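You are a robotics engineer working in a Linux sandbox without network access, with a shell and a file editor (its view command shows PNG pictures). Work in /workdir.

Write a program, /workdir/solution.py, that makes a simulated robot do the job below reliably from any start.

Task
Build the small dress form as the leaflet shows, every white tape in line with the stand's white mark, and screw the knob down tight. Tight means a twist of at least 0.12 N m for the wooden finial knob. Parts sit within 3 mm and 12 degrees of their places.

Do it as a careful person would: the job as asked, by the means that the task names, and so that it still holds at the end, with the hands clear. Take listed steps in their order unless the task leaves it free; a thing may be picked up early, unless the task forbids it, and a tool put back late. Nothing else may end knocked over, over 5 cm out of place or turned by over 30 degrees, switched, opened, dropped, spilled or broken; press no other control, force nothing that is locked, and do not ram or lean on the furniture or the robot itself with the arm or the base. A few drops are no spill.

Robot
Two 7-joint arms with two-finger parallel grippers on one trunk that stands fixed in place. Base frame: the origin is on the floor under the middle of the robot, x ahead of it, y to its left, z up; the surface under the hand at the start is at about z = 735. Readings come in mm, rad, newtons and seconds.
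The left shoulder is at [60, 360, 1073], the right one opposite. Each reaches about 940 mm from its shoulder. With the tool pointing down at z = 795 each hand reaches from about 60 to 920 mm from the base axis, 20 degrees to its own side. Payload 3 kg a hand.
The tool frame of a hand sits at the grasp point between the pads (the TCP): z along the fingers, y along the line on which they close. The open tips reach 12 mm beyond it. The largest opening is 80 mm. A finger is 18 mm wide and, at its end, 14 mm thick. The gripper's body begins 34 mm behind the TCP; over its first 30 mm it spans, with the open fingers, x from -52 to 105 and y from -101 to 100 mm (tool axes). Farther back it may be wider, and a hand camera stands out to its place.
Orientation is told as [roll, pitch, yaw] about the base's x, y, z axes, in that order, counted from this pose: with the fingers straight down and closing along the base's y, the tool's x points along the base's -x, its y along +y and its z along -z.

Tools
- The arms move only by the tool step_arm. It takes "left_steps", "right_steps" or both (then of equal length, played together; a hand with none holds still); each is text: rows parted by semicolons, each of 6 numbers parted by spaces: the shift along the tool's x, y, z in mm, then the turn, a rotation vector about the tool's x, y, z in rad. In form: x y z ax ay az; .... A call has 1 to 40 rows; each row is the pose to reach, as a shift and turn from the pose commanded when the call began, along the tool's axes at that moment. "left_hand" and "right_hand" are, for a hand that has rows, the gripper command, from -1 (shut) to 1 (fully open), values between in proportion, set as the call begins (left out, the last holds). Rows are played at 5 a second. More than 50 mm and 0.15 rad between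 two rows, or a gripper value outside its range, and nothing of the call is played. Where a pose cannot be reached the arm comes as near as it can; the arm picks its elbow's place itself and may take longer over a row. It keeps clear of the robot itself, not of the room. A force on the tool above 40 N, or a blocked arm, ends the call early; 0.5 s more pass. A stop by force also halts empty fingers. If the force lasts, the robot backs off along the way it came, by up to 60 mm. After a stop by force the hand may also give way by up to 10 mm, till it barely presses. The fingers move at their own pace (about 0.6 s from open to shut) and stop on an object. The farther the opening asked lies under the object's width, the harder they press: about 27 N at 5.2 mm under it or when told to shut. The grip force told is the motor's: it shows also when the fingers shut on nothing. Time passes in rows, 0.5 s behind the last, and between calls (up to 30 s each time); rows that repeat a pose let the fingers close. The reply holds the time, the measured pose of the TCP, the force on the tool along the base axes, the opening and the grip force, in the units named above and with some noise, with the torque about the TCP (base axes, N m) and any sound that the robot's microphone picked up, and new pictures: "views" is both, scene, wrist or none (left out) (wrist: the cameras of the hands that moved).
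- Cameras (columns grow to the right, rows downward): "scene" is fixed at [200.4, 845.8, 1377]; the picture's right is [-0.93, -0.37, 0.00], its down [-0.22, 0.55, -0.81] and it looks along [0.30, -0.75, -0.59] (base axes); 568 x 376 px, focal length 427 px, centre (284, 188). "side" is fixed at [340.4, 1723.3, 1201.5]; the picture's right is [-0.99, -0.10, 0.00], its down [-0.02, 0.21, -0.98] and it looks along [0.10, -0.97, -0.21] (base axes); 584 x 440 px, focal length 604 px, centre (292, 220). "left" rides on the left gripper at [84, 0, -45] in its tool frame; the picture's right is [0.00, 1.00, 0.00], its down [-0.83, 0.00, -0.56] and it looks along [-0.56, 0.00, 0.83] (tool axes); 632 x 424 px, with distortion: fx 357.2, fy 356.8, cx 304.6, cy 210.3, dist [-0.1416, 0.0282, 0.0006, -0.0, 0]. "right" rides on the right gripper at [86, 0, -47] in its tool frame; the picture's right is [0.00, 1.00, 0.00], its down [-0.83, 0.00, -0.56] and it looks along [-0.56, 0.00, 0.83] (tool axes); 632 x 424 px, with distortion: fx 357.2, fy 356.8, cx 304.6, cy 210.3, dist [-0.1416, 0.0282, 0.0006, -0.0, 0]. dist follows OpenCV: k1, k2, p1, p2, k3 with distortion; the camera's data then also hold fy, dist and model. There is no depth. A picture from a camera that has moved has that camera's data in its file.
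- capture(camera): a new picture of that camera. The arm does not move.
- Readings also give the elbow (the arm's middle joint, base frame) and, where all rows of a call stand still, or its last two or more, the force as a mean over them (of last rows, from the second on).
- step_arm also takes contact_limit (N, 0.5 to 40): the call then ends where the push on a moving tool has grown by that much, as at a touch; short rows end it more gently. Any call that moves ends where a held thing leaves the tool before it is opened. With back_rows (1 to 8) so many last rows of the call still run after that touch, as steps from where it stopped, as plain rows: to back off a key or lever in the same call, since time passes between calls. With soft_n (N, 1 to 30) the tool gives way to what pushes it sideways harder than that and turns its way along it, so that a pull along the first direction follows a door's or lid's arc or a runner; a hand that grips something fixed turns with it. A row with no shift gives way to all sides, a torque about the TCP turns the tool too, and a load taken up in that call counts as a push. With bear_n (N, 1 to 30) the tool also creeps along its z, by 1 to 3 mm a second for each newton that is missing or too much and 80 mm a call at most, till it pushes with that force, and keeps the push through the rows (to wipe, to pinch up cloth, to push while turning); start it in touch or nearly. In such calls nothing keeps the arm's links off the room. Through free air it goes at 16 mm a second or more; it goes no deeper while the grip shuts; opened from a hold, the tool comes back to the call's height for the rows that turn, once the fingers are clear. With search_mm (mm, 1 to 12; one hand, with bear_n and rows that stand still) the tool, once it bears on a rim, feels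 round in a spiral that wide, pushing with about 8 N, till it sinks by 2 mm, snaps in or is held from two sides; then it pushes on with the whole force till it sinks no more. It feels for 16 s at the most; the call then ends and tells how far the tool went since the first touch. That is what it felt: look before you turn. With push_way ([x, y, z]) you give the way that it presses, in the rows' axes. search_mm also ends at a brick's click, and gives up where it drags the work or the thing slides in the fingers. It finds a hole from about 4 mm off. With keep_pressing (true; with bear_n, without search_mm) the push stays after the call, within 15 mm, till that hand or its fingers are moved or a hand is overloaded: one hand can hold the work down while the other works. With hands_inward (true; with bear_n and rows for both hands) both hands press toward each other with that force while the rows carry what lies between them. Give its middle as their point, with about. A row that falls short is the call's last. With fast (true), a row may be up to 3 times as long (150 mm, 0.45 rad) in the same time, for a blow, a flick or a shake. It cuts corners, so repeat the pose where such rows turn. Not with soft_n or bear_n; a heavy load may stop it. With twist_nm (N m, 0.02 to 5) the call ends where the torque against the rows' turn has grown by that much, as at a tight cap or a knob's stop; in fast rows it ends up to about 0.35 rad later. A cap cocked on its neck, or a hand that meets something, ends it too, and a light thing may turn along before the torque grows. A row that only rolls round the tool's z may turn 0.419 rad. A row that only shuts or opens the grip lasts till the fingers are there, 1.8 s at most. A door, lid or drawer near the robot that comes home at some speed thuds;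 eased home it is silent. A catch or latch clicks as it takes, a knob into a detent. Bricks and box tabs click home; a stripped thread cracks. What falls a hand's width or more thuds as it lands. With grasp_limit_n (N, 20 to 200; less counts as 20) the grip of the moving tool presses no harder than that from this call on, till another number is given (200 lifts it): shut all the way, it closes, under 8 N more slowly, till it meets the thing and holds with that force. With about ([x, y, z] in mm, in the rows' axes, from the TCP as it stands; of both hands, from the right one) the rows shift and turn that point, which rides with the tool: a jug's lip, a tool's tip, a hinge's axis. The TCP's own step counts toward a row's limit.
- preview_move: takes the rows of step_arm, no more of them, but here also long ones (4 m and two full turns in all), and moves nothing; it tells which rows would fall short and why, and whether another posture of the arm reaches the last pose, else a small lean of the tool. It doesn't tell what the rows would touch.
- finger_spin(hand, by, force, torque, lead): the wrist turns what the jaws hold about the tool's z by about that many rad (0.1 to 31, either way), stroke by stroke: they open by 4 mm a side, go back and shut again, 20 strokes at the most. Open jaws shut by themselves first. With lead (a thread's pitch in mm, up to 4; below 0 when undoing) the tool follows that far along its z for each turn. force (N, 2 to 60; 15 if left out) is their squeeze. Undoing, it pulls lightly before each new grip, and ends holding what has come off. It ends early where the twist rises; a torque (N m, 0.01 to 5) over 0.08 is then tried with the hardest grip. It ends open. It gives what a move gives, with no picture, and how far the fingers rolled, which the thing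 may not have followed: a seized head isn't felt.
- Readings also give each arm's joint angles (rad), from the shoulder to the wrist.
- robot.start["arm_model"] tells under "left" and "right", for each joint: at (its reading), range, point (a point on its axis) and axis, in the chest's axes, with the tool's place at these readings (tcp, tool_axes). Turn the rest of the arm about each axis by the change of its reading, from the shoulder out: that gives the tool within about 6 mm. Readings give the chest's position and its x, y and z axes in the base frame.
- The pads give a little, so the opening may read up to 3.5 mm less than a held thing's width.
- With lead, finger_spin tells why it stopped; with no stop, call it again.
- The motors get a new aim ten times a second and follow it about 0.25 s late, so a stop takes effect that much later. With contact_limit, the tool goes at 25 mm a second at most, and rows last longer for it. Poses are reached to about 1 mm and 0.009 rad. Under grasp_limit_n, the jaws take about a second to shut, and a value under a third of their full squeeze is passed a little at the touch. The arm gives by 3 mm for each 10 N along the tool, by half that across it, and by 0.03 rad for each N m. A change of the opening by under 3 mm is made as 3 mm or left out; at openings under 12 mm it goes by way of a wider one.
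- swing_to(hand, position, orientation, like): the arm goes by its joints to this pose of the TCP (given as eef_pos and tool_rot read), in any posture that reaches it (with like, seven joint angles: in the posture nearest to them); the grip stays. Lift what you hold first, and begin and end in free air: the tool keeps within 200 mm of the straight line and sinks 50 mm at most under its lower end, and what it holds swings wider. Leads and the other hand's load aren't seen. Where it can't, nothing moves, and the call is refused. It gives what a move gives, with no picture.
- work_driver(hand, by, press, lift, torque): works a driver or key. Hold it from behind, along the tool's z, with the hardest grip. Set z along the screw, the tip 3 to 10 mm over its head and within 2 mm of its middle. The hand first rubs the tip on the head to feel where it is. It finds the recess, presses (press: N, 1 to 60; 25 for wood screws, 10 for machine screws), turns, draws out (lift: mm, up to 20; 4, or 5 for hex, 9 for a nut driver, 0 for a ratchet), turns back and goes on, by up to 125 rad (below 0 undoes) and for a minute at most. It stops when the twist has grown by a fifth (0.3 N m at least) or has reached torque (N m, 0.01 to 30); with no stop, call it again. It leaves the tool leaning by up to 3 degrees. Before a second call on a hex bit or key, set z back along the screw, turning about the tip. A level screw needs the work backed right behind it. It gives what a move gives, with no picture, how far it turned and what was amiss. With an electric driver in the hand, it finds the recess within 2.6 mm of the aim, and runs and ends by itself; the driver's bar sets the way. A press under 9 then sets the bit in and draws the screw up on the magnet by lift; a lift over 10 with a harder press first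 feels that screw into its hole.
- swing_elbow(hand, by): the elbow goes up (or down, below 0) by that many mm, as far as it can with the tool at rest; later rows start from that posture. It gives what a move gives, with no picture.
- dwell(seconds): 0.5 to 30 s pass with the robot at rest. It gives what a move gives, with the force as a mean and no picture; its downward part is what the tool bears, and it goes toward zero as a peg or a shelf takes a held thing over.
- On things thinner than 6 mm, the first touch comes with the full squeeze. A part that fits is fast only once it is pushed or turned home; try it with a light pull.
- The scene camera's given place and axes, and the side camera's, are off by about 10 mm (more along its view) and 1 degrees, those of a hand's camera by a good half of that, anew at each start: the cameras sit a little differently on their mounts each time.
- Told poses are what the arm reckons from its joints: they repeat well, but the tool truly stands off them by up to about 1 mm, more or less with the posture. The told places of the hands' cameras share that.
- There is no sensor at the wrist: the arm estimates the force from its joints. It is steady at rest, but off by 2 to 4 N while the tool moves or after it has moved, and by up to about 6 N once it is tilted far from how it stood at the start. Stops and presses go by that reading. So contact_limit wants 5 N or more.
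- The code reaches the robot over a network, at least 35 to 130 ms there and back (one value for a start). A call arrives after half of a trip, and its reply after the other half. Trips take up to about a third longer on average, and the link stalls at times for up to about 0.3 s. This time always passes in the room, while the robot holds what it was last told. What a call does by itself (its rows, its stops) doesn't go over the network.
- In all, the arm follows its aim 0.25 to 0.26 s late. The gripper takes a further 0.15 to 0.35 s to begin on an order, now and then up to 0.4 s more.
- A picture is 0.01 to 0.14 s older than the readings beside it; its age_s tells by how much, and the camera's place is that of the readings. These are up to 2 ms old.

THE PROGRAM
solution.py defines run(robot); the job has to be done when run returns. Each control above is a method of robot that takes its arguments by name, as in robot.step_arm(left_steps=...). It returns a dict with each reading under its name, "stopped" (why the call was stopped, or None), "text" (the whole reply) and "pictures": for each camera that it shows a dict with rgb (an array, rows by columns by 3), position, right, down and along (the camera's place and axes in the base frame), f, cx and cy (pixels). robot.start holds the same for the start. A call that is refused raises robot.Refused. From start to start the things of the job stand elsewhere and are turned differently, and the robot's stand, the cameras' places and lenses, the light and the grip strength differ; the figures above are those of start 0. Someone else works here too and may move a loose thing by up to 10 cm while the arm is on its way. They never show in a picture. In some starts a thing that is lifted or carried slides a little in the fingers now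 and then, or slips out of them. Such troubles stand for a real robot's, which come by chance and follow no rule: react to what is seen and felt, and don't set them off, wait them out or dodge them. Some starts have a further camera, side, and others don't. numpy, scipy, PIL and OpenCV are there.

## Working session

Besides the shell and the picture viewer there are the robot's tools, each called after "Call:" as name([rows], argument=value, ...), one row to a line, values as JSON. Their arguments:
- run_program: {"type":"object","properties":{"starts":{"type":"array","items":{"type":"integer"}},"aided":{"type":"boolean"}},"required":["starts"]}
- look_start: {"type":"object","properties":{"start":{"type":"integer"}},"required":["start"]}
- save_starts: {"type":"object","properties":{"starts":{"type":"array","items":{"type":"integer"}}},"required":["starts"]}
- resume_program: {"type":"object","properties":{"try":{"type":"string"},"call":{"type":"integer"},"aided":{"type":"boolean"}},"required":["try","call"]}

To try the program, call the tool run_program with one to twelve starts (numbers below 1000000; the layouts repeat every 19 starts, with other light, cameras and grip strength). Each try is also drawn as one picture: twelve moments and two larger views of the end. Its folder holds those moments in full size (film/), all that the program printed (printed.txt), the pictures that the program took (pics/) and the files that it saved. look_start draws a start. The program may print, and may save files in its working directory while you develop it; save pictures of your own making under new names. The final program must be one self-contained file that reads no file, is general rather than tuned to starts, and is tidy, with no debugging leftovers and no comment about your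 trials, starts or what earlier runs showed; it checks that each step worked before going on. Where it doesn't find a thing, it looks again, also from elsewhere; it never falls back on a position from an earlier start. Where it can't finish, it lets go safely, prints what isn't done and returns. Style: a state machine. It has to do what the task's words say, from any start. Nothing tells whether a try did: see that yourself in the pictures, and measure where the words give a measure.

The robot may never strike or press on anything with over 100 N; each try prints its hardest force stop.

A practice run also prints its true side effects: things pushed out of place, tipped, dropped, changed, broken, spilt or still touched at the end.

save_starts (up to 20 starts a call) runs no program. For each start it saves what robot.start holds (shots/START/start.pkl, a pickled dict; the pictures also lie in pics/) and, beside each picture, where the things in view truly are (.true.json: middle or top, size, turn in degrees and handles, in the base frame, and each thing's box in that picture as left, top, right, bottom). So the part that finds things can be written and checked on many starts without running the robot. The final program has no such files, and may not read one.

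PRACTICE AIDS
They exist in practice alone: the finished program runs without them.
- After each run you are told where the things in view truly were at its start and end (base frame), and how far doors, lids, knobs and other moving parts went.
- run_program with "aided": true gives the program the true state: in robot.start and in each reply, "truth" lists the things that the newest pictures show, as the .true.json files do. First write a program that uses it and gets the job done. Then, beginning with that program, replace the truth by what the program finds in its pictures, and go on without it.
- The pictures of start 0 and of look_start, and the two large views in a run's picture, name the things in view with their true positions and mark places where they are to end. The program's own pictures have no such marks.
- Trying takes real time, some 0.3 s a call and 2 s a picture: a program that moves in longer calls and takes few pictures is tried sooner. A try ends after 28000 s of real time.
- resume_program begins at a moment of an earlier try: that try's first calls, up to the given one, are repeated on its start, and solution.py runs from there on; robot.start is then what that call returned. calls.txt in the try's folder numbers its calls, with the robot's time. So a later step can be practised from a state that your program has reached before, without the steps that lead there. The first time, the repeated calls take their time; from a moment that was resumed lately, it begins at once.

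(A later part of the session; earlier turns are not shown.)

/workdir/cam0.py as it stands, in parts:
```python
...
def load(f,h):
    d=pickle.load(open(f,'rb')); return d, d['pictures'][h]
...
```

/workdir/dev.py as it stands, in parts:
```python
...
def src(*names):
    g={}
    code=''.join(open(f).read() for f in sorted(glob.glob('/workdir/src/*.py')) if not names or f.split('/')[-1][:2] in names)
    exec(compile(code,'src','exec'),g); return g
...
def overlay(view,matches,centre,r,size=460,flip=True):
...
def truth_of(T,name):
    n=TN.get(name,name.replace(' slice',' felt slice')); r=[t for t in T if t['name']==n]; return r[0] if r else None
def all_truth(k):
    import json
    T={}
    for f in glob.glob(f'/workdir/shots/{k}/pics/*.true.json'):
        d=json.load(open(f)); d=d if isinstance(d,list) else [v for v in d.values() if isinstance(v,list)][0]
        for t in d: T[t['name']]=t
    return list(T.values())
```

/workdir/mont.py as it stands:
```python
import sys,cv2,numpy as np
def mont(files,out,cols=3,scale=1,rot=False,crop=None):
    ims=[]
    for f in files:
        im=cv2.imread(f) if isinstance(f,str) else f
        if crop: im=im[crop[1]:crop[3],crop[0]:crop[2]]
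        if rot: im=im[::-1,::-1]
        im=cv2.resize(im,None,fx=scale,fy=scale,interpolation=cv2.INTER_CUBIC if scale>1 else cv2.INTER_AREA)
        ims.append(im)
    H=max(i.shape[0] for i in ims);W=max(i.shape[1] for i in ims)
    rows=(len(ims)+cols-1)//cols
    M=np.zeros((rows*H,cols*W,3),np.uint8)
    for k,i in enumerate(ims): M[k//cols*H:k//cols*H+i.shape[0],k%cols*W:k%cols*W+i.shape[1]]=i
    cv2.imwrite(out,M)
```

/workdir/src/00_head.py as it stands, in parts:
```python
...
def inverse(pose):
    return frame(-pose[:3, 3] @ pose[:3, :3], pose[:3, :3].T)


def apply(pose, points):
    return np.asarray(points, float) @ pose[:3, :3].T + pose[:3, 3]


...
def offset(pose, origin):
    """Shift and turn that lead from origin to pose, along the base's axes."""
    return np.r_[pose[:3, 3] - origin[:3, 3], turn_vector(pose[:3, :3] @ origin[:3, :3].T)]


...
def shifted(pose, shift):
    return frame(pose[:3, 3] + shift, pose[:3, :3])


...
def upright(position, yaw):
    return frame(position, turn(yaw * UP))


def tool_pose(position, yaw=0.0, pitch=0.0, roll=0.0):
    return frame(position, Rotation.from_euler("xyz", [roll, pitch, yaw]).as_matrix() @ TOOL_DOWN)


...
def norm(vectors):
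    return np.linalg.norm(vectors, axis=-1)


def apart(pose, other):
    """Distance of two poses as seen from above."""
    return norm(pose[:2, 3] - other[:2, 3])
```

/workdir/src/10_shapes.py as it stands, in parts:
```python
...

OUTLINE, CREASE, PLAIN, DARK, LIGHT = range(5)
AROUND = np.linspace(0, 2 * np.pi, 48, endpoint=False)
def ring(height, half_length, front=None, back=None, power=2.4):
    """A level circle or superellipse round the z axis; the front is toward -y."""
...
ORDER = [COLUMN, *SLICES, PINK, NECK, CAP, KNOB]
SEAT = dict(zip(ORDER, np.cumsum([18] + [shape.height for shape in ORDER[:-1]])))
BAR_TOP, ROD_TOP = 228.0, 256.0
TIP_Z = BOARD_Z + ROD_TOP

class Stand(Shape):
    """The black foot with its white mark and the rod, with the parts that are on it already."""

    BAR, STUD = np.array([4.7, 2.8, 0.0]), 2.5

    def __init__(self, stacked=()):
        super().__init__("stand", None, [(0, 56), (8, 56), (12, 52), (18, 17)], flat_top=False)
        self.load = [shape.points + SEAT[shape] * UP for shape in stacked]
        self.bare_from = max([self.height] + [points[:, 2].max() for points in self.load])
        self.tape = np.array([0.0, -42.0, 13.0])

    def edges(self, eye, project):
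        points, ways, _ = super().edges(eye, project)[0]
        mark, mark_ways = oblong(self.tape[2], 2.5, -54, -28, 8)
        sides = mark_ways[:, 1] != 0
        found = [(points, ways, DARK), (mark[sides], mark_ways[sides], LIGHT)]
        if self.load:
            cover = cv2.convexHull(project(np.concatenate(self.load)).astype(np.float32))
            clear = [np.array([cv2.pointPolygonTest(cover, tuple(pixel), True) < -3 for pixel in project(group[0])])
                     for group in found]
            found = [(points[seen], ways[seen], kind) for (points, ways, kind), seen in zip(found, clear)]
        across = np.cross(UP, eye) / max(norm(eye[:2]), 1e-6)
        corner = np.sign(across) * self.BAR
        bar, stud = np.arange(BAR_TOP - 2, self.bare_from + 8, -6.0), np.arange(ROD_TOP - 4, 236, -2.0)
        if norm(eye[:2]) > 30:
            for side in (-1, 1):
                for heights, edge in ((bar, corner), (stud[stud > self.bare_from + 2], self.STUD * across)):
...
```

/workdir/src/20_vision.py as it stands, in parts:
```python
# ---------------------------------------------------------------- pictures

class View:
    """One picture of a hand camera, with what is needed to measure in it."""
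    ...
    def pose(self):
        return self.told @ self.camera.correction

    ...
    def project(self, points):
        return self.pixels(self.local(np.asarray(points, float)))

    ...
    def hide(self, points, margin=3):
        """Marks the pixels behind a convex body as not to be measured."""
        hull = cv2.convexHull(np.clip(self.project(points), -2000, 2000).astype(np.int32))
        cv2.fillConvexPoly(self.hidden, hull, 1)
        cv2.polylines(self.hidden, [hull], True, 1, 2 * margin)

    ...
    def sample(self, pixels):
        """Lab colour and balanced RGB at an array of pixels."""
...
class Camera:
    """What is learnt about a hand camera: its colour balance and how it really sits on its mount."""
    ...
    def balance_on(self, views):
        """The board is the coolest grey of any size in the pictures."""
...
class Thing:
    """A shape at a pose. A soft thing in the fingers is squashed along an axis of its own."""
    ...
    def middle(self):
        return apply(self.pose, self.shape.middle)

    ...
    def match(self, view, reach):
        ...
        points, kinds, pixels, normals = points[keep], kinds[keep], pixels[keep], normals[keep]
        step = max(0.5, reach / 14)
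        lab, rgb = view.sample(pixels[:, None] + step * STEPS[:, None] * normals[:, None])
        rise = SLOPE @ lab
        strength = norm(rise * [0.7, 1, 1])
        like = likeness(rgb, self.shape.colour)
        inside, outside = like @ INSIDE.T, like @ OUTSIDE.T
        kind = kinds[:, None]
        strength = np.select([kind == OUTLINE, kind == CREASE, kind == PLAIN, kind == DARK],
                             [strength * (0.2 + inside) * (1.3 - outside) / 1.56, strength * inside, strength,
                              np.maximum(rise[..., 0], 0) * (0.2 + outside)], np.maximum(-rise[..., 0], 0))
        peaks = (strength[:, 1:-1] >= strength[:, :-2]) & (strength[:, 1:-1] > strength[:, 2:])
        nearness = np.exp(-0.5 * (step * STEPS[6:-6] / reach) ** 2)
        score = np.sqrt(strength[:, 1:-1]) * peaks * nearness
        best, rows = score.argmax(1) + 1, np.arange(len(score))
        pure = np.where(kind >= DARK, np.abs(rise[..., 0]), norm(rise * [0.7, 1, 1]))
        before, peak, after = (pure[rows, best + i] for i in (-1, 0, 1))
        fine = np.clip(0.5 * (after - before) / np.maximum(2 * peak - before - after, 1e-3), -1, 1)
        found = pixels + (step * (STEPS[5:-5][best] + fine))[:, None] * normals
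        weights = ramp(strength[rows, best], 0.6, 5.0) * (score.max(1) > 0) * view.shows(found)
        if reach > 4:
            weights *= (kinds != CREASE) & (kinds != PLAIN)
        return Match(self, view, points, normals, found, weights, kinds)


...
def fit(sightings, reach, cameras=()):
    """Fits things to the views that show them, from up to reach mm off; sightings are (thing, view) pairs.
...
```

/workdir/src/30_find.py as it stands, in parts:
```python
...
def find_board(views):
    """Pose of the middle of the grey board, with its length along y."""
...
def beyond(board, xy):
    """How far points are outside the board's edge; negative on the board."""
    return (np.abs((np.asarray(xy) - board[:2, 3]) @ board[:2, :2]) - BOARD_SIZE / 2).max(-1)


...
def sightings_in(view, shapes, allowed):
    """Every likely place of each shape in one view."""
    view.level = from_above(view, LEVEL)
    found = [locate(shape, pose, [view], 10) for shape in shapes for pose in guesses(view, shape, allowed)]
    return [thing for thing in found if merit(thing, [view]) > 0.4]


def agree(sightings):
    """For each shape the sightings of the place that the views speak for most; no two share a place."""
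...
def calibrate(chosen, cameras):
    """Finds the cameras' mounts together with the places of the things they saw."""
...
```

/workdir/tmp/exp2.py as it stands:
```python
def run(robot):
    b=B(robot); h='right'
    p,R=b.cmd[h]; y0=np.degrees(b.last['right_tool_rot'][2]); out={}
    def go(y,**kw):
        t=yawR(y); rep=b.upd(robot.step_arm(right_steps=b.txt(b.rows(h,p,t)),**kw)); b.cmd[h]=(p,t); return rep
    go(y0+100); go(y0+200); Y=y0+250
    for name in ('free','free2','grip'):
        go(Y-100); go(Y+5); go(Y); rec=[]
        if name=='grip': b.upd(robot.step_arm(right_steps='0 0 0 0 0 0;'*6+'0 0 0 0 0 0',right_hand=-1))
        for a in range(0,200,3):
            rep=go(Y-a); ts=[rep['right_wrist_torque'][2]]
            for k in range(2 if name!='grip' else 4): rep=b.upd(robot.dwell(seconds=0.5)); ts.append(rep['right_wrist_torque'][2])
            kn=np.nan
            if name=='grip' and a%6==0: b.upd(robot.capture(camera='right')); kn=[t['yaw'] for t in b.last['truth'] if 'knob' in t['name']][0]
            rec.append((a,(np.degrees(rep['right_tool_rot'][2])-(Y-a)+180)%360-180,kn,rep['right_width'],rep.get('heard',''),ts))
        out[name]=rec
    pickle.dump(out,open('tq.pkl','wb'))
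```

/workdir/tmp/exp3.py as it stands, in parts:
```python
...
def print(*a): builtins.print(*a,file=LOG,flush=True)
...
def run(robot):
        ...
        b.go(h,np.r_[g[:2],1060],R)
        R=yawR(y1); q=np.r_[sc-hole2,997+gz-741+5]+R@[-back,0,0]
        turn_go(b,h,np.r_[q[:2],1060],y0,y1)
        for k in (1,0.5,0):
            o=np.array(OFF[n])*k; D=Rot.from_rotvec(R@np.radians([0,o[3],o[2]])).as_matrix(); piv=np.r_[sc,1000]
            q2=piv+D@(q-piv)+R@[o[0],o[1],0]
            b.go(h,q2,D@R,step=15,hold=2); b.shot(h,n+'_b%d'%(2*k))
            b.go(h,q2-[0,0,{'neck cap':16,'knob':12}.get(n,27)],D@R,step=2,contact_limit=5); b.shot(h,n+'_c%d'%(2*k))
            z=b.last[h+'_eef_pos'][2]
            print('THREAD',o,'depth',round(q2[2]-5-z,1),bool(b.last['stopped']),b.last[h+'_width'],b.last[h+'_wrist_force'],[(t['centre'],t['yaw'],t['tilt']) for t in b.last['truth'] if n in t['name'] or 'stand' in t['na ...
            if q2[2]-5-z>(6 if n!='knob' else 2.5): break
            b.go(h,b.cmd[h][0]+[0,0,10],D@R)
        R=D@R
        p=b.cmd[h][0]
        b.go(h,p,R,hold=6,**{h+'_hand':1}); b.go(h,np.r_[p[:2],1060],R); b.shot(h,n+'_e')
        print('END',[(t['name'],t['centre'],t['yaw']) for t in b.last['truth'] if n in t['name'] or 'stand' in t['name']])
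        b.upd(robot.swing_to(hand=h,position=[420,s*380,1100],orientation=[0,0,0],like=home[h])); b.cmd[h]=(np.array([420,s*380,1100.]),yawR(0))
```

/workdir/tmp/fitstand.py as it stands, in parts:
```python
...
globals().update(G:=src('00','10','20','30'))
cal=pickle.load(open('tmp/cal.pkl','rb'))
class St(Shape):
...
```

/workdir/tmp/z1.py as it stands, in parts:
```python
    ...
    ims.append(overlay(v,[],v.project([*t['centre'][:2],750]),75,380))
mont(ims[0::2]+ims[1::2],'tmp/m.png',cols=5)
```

```bash
cd /workdir; python - <<'E'
import re
s=open('src/10_shapes.py').read()
i=s.index('class Stand(Shape)')
s=s[:i]+'''class Stand(Shape):
    """The black foot with its white mark. The rod hardly shows against the board and isn't matched."""

    MARK = np.array([[0.0, -56.2, 11.5], [0.0, -21.8, 18.0]])

    def __init__(self):
        super().__init__("stand", None, [(0, 54), (3, 56.2), (10, 56.2), (18, 17)], flat_top=False)
        self.tape = self.MARK.mean(0)

    def edges(self, eye, project):
        points, ways, _ = super().edges(eye, project)[0]
        line, way = np.linspace(*self.MARK, 12)[1:-1], self.MARK[1] - self.MARK[0]
        sides = [(line + [2.8 * side, 0, 0], np.tile(side * way, (len(line), 1)), LIGHT) for side in (1, -1)]
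        return [(points, ways, DARK), *sides]


STAND = Stand()
ROD = np.r_[ring(18, 5.5), ring(ROD_TOP, 5.5)]
'''
s=s.replace('OUTLINE, CREASE, PLAIN, DARK, LIGHT = range(5)','OUTLINE, CREASE, DARK, LIGHT = range(4)').replace('BAR_TOP, ROD_TOP = 228.0, 256.0','ROD_TOP = 256.0')
open('src/10_shapes.py','w').write(s)
s=open('src/20_vision.py').read()
s=s.replace('''np.select([kind == OUTLINE, kind == CREASE, kind == PLAIN, kind == DARK],
                             [strength * (0.2 + inside) * (1.3 - outside) / 1.56, strength * inside, strength,''','''np.select([kind == OUTLINE, kind == CREASE, kind == DARK],
                             [strength * (0.2 + inside) * (1.3 - outside) / 1.56, strength * inside,''').replace("weights *= (kinds != CREASE) & (kinds != PLAIN)","weights *= kinds != CREASE")
open('src/20_vision.py','w').write(s)
E
cat > tmp/t_hand.py <<'E'
import sys,copy; sys.path.insert(0,'.')
from dev import *
globals().update(G:=src('00','10','20','30'))
cal=pickle.load(open('tmp/cal.pkl','rb'))
def box(x,y,z): return np.array(list(itertools.product(x,y,z)),float)
def fingers(w):
    for s in(1,-1):
        yield box((-9,9),(s*(w/2-1),s*(w/2+14)),(-8,12))
        yield np.r_[box((-9,9),(s*(w/2+3),s*(w/2+14)),(-8,)),box((-11,11),(s*(w/2+6),s*(w/2+28)),(-36,))]
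ims=[]
for n in sys.argv[2:]:
    d=pickle.load(open(f'runs/{sys.argv[1]}/{n}.pkl','rb')); h=list(d['pictures'])[0]; cam=Camera(); cam.correction,cam.balance=cal[0][h]
    v=View(d['pictures'][h],cam); r,p,y=d[h+'_tool_rot']; tool=tool_pose(d[h+'_eef_pos'],y,p,r); w=d[h+'_width']
    sh=[s for s in ORDER if s.name.startswith(n[:-2].replace('felt ',''))][0]; t=truth_of(d['truth'],sh.name)
    P=upright(t['centre'],np.radians(t['yaw'])); P=shifted(P,-P[:3,:3]@sh.middle); Tt=inverse(tool)@P
    v.told=inverse(tool)@v.told
    for f in fingers(w): v.hide(f,2)
    th=Thing(sh,Tt,np.array([4,2,4,.03,.2,.05]))
    if sh.soft: th.squash_axis=Tt[1,:3]; th.squash=1-w/np.ptp(apply(Tt,sh.points)[:,1])
    s0=th.squash; fit([(th,v)],3)
    print(n,'w',w,'truth mid',apply(Tt,sh.middle).round(1),'fit mid',th.middle.round(1),'turn',(offset(th.pose,Tt)[3:]/DEGREE).round(1),'squash %.2f->%.2f'%(s0,th.squash),'sup %.2f'%th.support)
    v.rgb=v.rgb.copy(); v.rgb[(v.hidden>0)&(cv2.erode(v.hidden,np.ones((3,3),np.uint8))==0)]=(0,255,255)
    ims.append(overlay(v,th.matches,(305,300),170,470))
mont(ims,'tmp/m.png',cols=4)
E
python tmp/t_hand.py 006_start0 column_b purple_b blue_b teal_b green_b yellow_b orange_b red_b pink_b "felt neck_b" "neck cap_b" knob_b
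```

```text
column_b w 33.4 truth mid [ 0.1 -1.  10.6] fit mid [-0.9 -1.  11.3] turn [ 0.3  1.1 -0.1] squash 0.00->0.00 sup 0.80
purple_b w 42.6 truth mid [4.4 0.3 3.9] fit mid [4.8 1.  4. ] turn [-0.1  0.   0.3] squash 0.23->0.20 sup 0.89
blue_b w 40.3 truth mid [ 5.9 -1.1  3.4] fit mid [ 6.9 -0.9  3.2] turn [ 0.1 -0.3  1.1] squash 0.26->0.23 sup 0.96
teal_b w 35.0 truth mid [6.5 0.4 1.4] fit mid [7.2 0.4 1.7] turn [-0.3 -0.7 -1.4] squash 0.28->0.26 sup 1.00
green_b w 30.8 truth mid [ 5.5 -1.1  3.5] fit mid [ 6.4 -1.4  3.1] turn [-0.5 -0.  -0.5] squash 0.26->0.25 sup 0.98
yellow_b w 35.0 truth mid [4.9 0.2 4.5] fit mid [5.7 0.8 4.2] turn [ 0.6 -0.1  0. ] squash 0.28->0.25 sup 1.00
orange_b w 39.5 truth mid [ 5.5 -1.   4.7] fit mid [ 6.4 -0.5  5.4] turn [0.3 0.4 1. ] squash 0.26->0.22 sup 0.94
red_b w 39.1 truth mid [6.1 0.2 3.7] fit mid [ 7.4 -0.4  3.3] turn [ 0.1 -1.8  0.8] squash 0.26->0.23 sup 0.82
pink_b w 31.2 truth mid [6.7 0.4 2.8] fit mid [7.2 0.8 2.7] turn [ 0.3 -0.7 -0.9] squash 0.32->0.28 sup 0.90
felt neck_b w 18.6 truth mid [ 0.1 -0.   5.5] fit mid [ 2.  -0.4  4.9] turn [ 0.1  0.  -0.7] squash 0.29->0.24 sup 0.62
neck cap_b w 30.8 truth mid [-0.  -0.5  7.7] fit mid [ 0.9 -0.9  7.7] turn [-0.1 -2.4 -0. ] squash 0.00->0.00 sup 0.94
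knob_b w 26.2 truth mid [-0.2  0.4  2.9] fit mid [0.4 0.5 3.8] turn [-0.   2.2 -0. ] squash 0.00->0.00 sup 0.00
```

View /workdir/tmp/m.png

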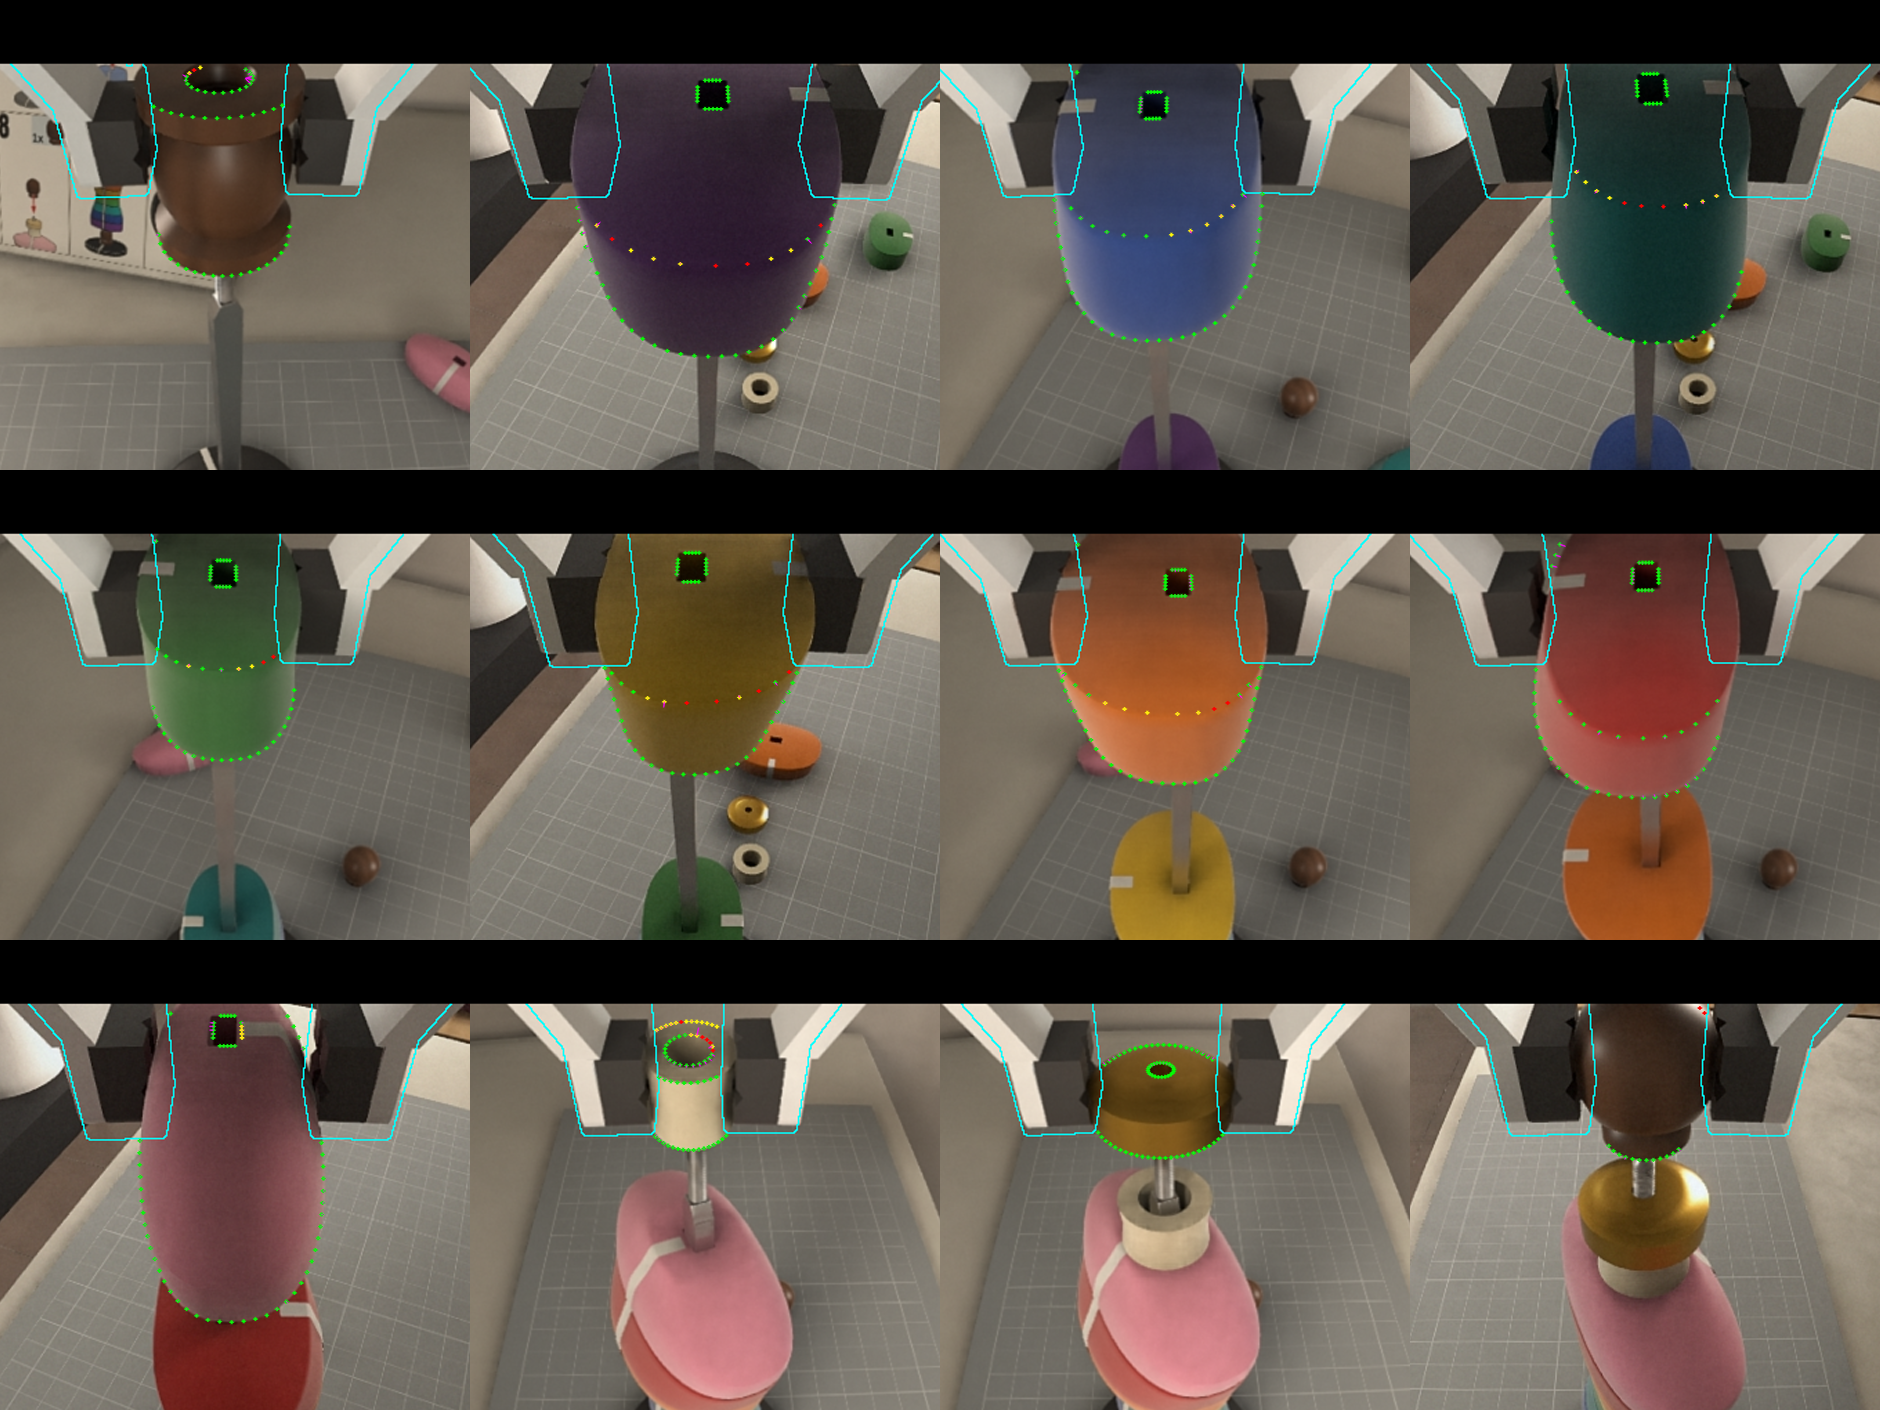

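```bash
cd /workdir; cat > tmp/t_cal.py <<'E'
import sys,time; sys.path.insert(0,'.')
from dev import *
globals().update(src('00','10','20','30'))
def rod_offset(v,P,zs=np.arange(170,222,1.0)):
    eye=apply(inverse(P),v.pose[:3,3]); ac=np.cross(UP,eye); ac/=norm(ac); corner=np.sign(ac)*[4.7,2.8,0]; ds=np.arange(-4,4.01,.1); tot=0
    for s in(1,-1):
        pts=s*corner+zs[:,None,None]*UP+ds[None,:,None]*ac
        lab=v.sample(v.project(apply(P,pts)))[0]; g=np.gradient(cv2.GaussianBlur(lab,(0,0),1.5),axis=1)
        tot=tot+np.sqrt(np.median(norm(g),0))
    return ds[tot.argmax()]
ims=[]; E=[]
for k in map(int,sys.argv[1:]):
    T=all_truth(k); cams={}; V={}; RV={}
    for h in('left','right'):
        cam=cams[h]=Camera(); ld=lambda n: View(pickle.load(open(f'runs/005_start{k}/{h}_{n}.pkl','rb'))['pictures'][h],cam)
        V[h]=[ld(f's{i}') for i in range(4)]; RV[h]=[ld(f'r{i}') for i in range(3)]; cam.balance_on(V[h])
        for v in V[h]+RV[h]: v.hidden[325:]=1
    board=find_board(V['left']+V['right']); allowed=beyond(board,GRID)<70; ts=truth_of(T,'stand')
    for h in cams:
        S=[(v,t) for v in V[h]+RV[h] for t in sightings_in(v,[STAND,*ORDER],allowed)]
        things=calibrate(agree(S),[cams[h]]); st=things[STAND]; o=[]
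        for v in RV[h]:
            t=Thing(STAND,st.pose,FLAT); fit([(t,v)],2); o.append((rod_offset(v,t.pose),apart(t.pose,st.pose)))
        o=np.array(o); E.append(o[:,0])
        er=np.array([th.middle[:2]-truth_of(T,s.name)['centre'][:2] for s,th in things.items()])
        print(k,h,len(things),(offset(cams[h].correction,np.eye(4))*[1,1,1,57.3,57.3,57.3]).round(2),'rod',o[:,0].round(1),'base spread',o[:,1].round(1),'stand',(st.pose[:2,3]-ts['centre'][:2]).round(1),'all',np.median(er,0).round(1),'sup %.2f'%st.support)
print(np.median(np.abs(E)),np.mean(E))
E
python tmp/t_cal.py 0 1 2 3 4 > tmp/o1.txt & python tmp/t_cal.py 5 6 7 8 9 > tmp/o2.txt; wait; cat tmp/o1.txt tmp/o2.txt
```

```text
0 left 13 [ -1.99  -6.88 -16.3   -0.38  -0.12   0.29] rod [-0.3 -0.1 -0.2] base spread [0.1 0.1 0.2] stand [0.5 0.2] all [0.9 0.4] sup 0.82
0 right 13 [ 0.41 -1.96 -2.2  -0.04 -0.15 -0.04] rod [-0.3 -0.1  0.2] base spread [0.2 0.2 0.1] stand [-1.3 -1.9] all [-1.  -1.6] sup 0.85
1 left 13 [ 1.02  4.72 11.06 -0.11  0.18 -0.18] rod [-0.1 -0.2 -0.6] base spread [0.3 0.2 0.6] stand [-0.1  0.9] all [-0.4  0.5] sup 0.74
1 right 13 [-0.21  1.28  1.81 -0.49  0.11 -0.03] rod [-0.2 -0.3 -0.4] base spread [0.1 0.2 0. ] stand [ 0.3 -0.2] all [ 0.3 -0.3] sup 0.78
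2 left 12 [-1.16 -3.53 -6.1  -0.4   0.48 -0.09] rod [-0.1  0.1 -0.3] base spread [0.2 0.2 0.1] stand [0.4 0.4] all [ 0.3 -0. ] sup 0.72
2 right 13 [ 4.46  5.91 14.62  0.86 -0.3   0.05] rod [0.1 0.1 0. ] base spread [0.2 0.3 0.1] stand [-0.8  0.8] all [-1.   0.8] sup 0.73
3 left 13 [  3.95   7.89 -14.22  -0.28   0.02   0.47] rod [-0.2 -0.1  0.4] base spread [0.1 0.2 0.1] stand [-0.1 -0.4] all [-0.1 -1.1] sup 0.85
3 right 13 [ 2.32 -4.34 -6.65  0.39 -0.32  0.62] rod [-0.2 -0.2  0.3] base spread [0.1 0.1 0.1] stand [0.2 0.1] all [ 0.2 -0.5] sup 0.82
4 left 13 [ 2.96  2.69 -4.66  0.06  0.03  0.31] rod [-0.2 -0.3 -0.7] base spread [0.  0.2 0.1] stand [0.1 0.9] all [0.2 1. ] sup 0.86
4 right 13 [ 3.07 -1.31  5.07  0.13  0.13 -0.2 ] rod [-0.1 -0.1 -0.3] base spread [0.1 0.1 0.3] stand [0.5 1.3] all [0.6 1.5] sup 0.85
0.19999999999999662 -0.1466666666666633
5 left 13 [ 0.79 -1.86  4.34 -0.36 -0.06 -0.07] rod [-0.1 -0.3 -0.4] base spread [0.2 0.2 0.1] stand [-0.3 -0.2] all [-0.  0.] sup 0.92
5 right 13 [ 3.68  2.23  8.04 -0.01  0.02  0.13] rod [-0.1  0.1 -0.2] base spread [0.2 0.2 0.2] stand [-1.3  0. ] all [-1.2  0.4] sup 0.86
6 left 13 [ 1.33  0.21 -2.88 -0.36  0.16 -0.07] rod [-3.2  0.3  0.5] base spread [0.1 0.2 0.2] stand [ 0.6 -0.2] all [ 0.4 -0.4] sup 0.80
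6 right 13 [ 6.63  0.6  -3.78 -0.56  0.16 -0.46] rod [ 0.1 -0.4 -0.1] base spread [0.4 0.2 0.2] stand [ 0.9 -0.9] all [ 0.5 -1.1] sup 0.81
7 left 13 [-2.21  1.62 -3.3  -0.44 -0.24  0.17] rod [ 0.1  0.1 -0.6] base spread [0.1 0.1 0.2] stand [0.2 1.1] all [0.1 1.1] sup 0.80
7 right 13 [-0.41  6.22  0.66 -0.39  0.38  0.21] rod [ 0.2 -0.4 -1.2] base spread [0.2 0.2 0.1] stand [1.4 1.8] all [1.3 1.7] sup 0.75
8 left 13 [ -3.37   6.26 -11.74   0.14  -0.41  -0.23] rod [-0.4  0.2  0.2] base spread [0.1 0.2 0. ] stand [-0.1  1.1] all [-0.1  1.3] sup 0.86
8 right 13 [-3.07  1.84 -8.74  0.17 -0.39  0.13] rod [ 0.5 -0.2 -0.4] base spread [0.1 0.2 0.2] stand [ 1.1 -1.8] all [ 0.9 -1.6] sup 0.87
9 left 13 [-5.85 -2.36  6.61  0.23 -0.03 -0.17] rod [ 0.  -0.2 -0.7] base spread [0.3 0.3 0.3] stand [-0.4 -0.1] all [-0.4 -0.1] sup 0.79
9 right 13 [-2.21  5.25  9.62 -0.04 -0.03  0.51] rod [-1.2  1.1  0.1] base spread [0.  0.4 0.3] stand [-0.5  0.7] all [-0.5  0.5] sup 0.82
0.2500000000000002 -0.21999999999999673
```

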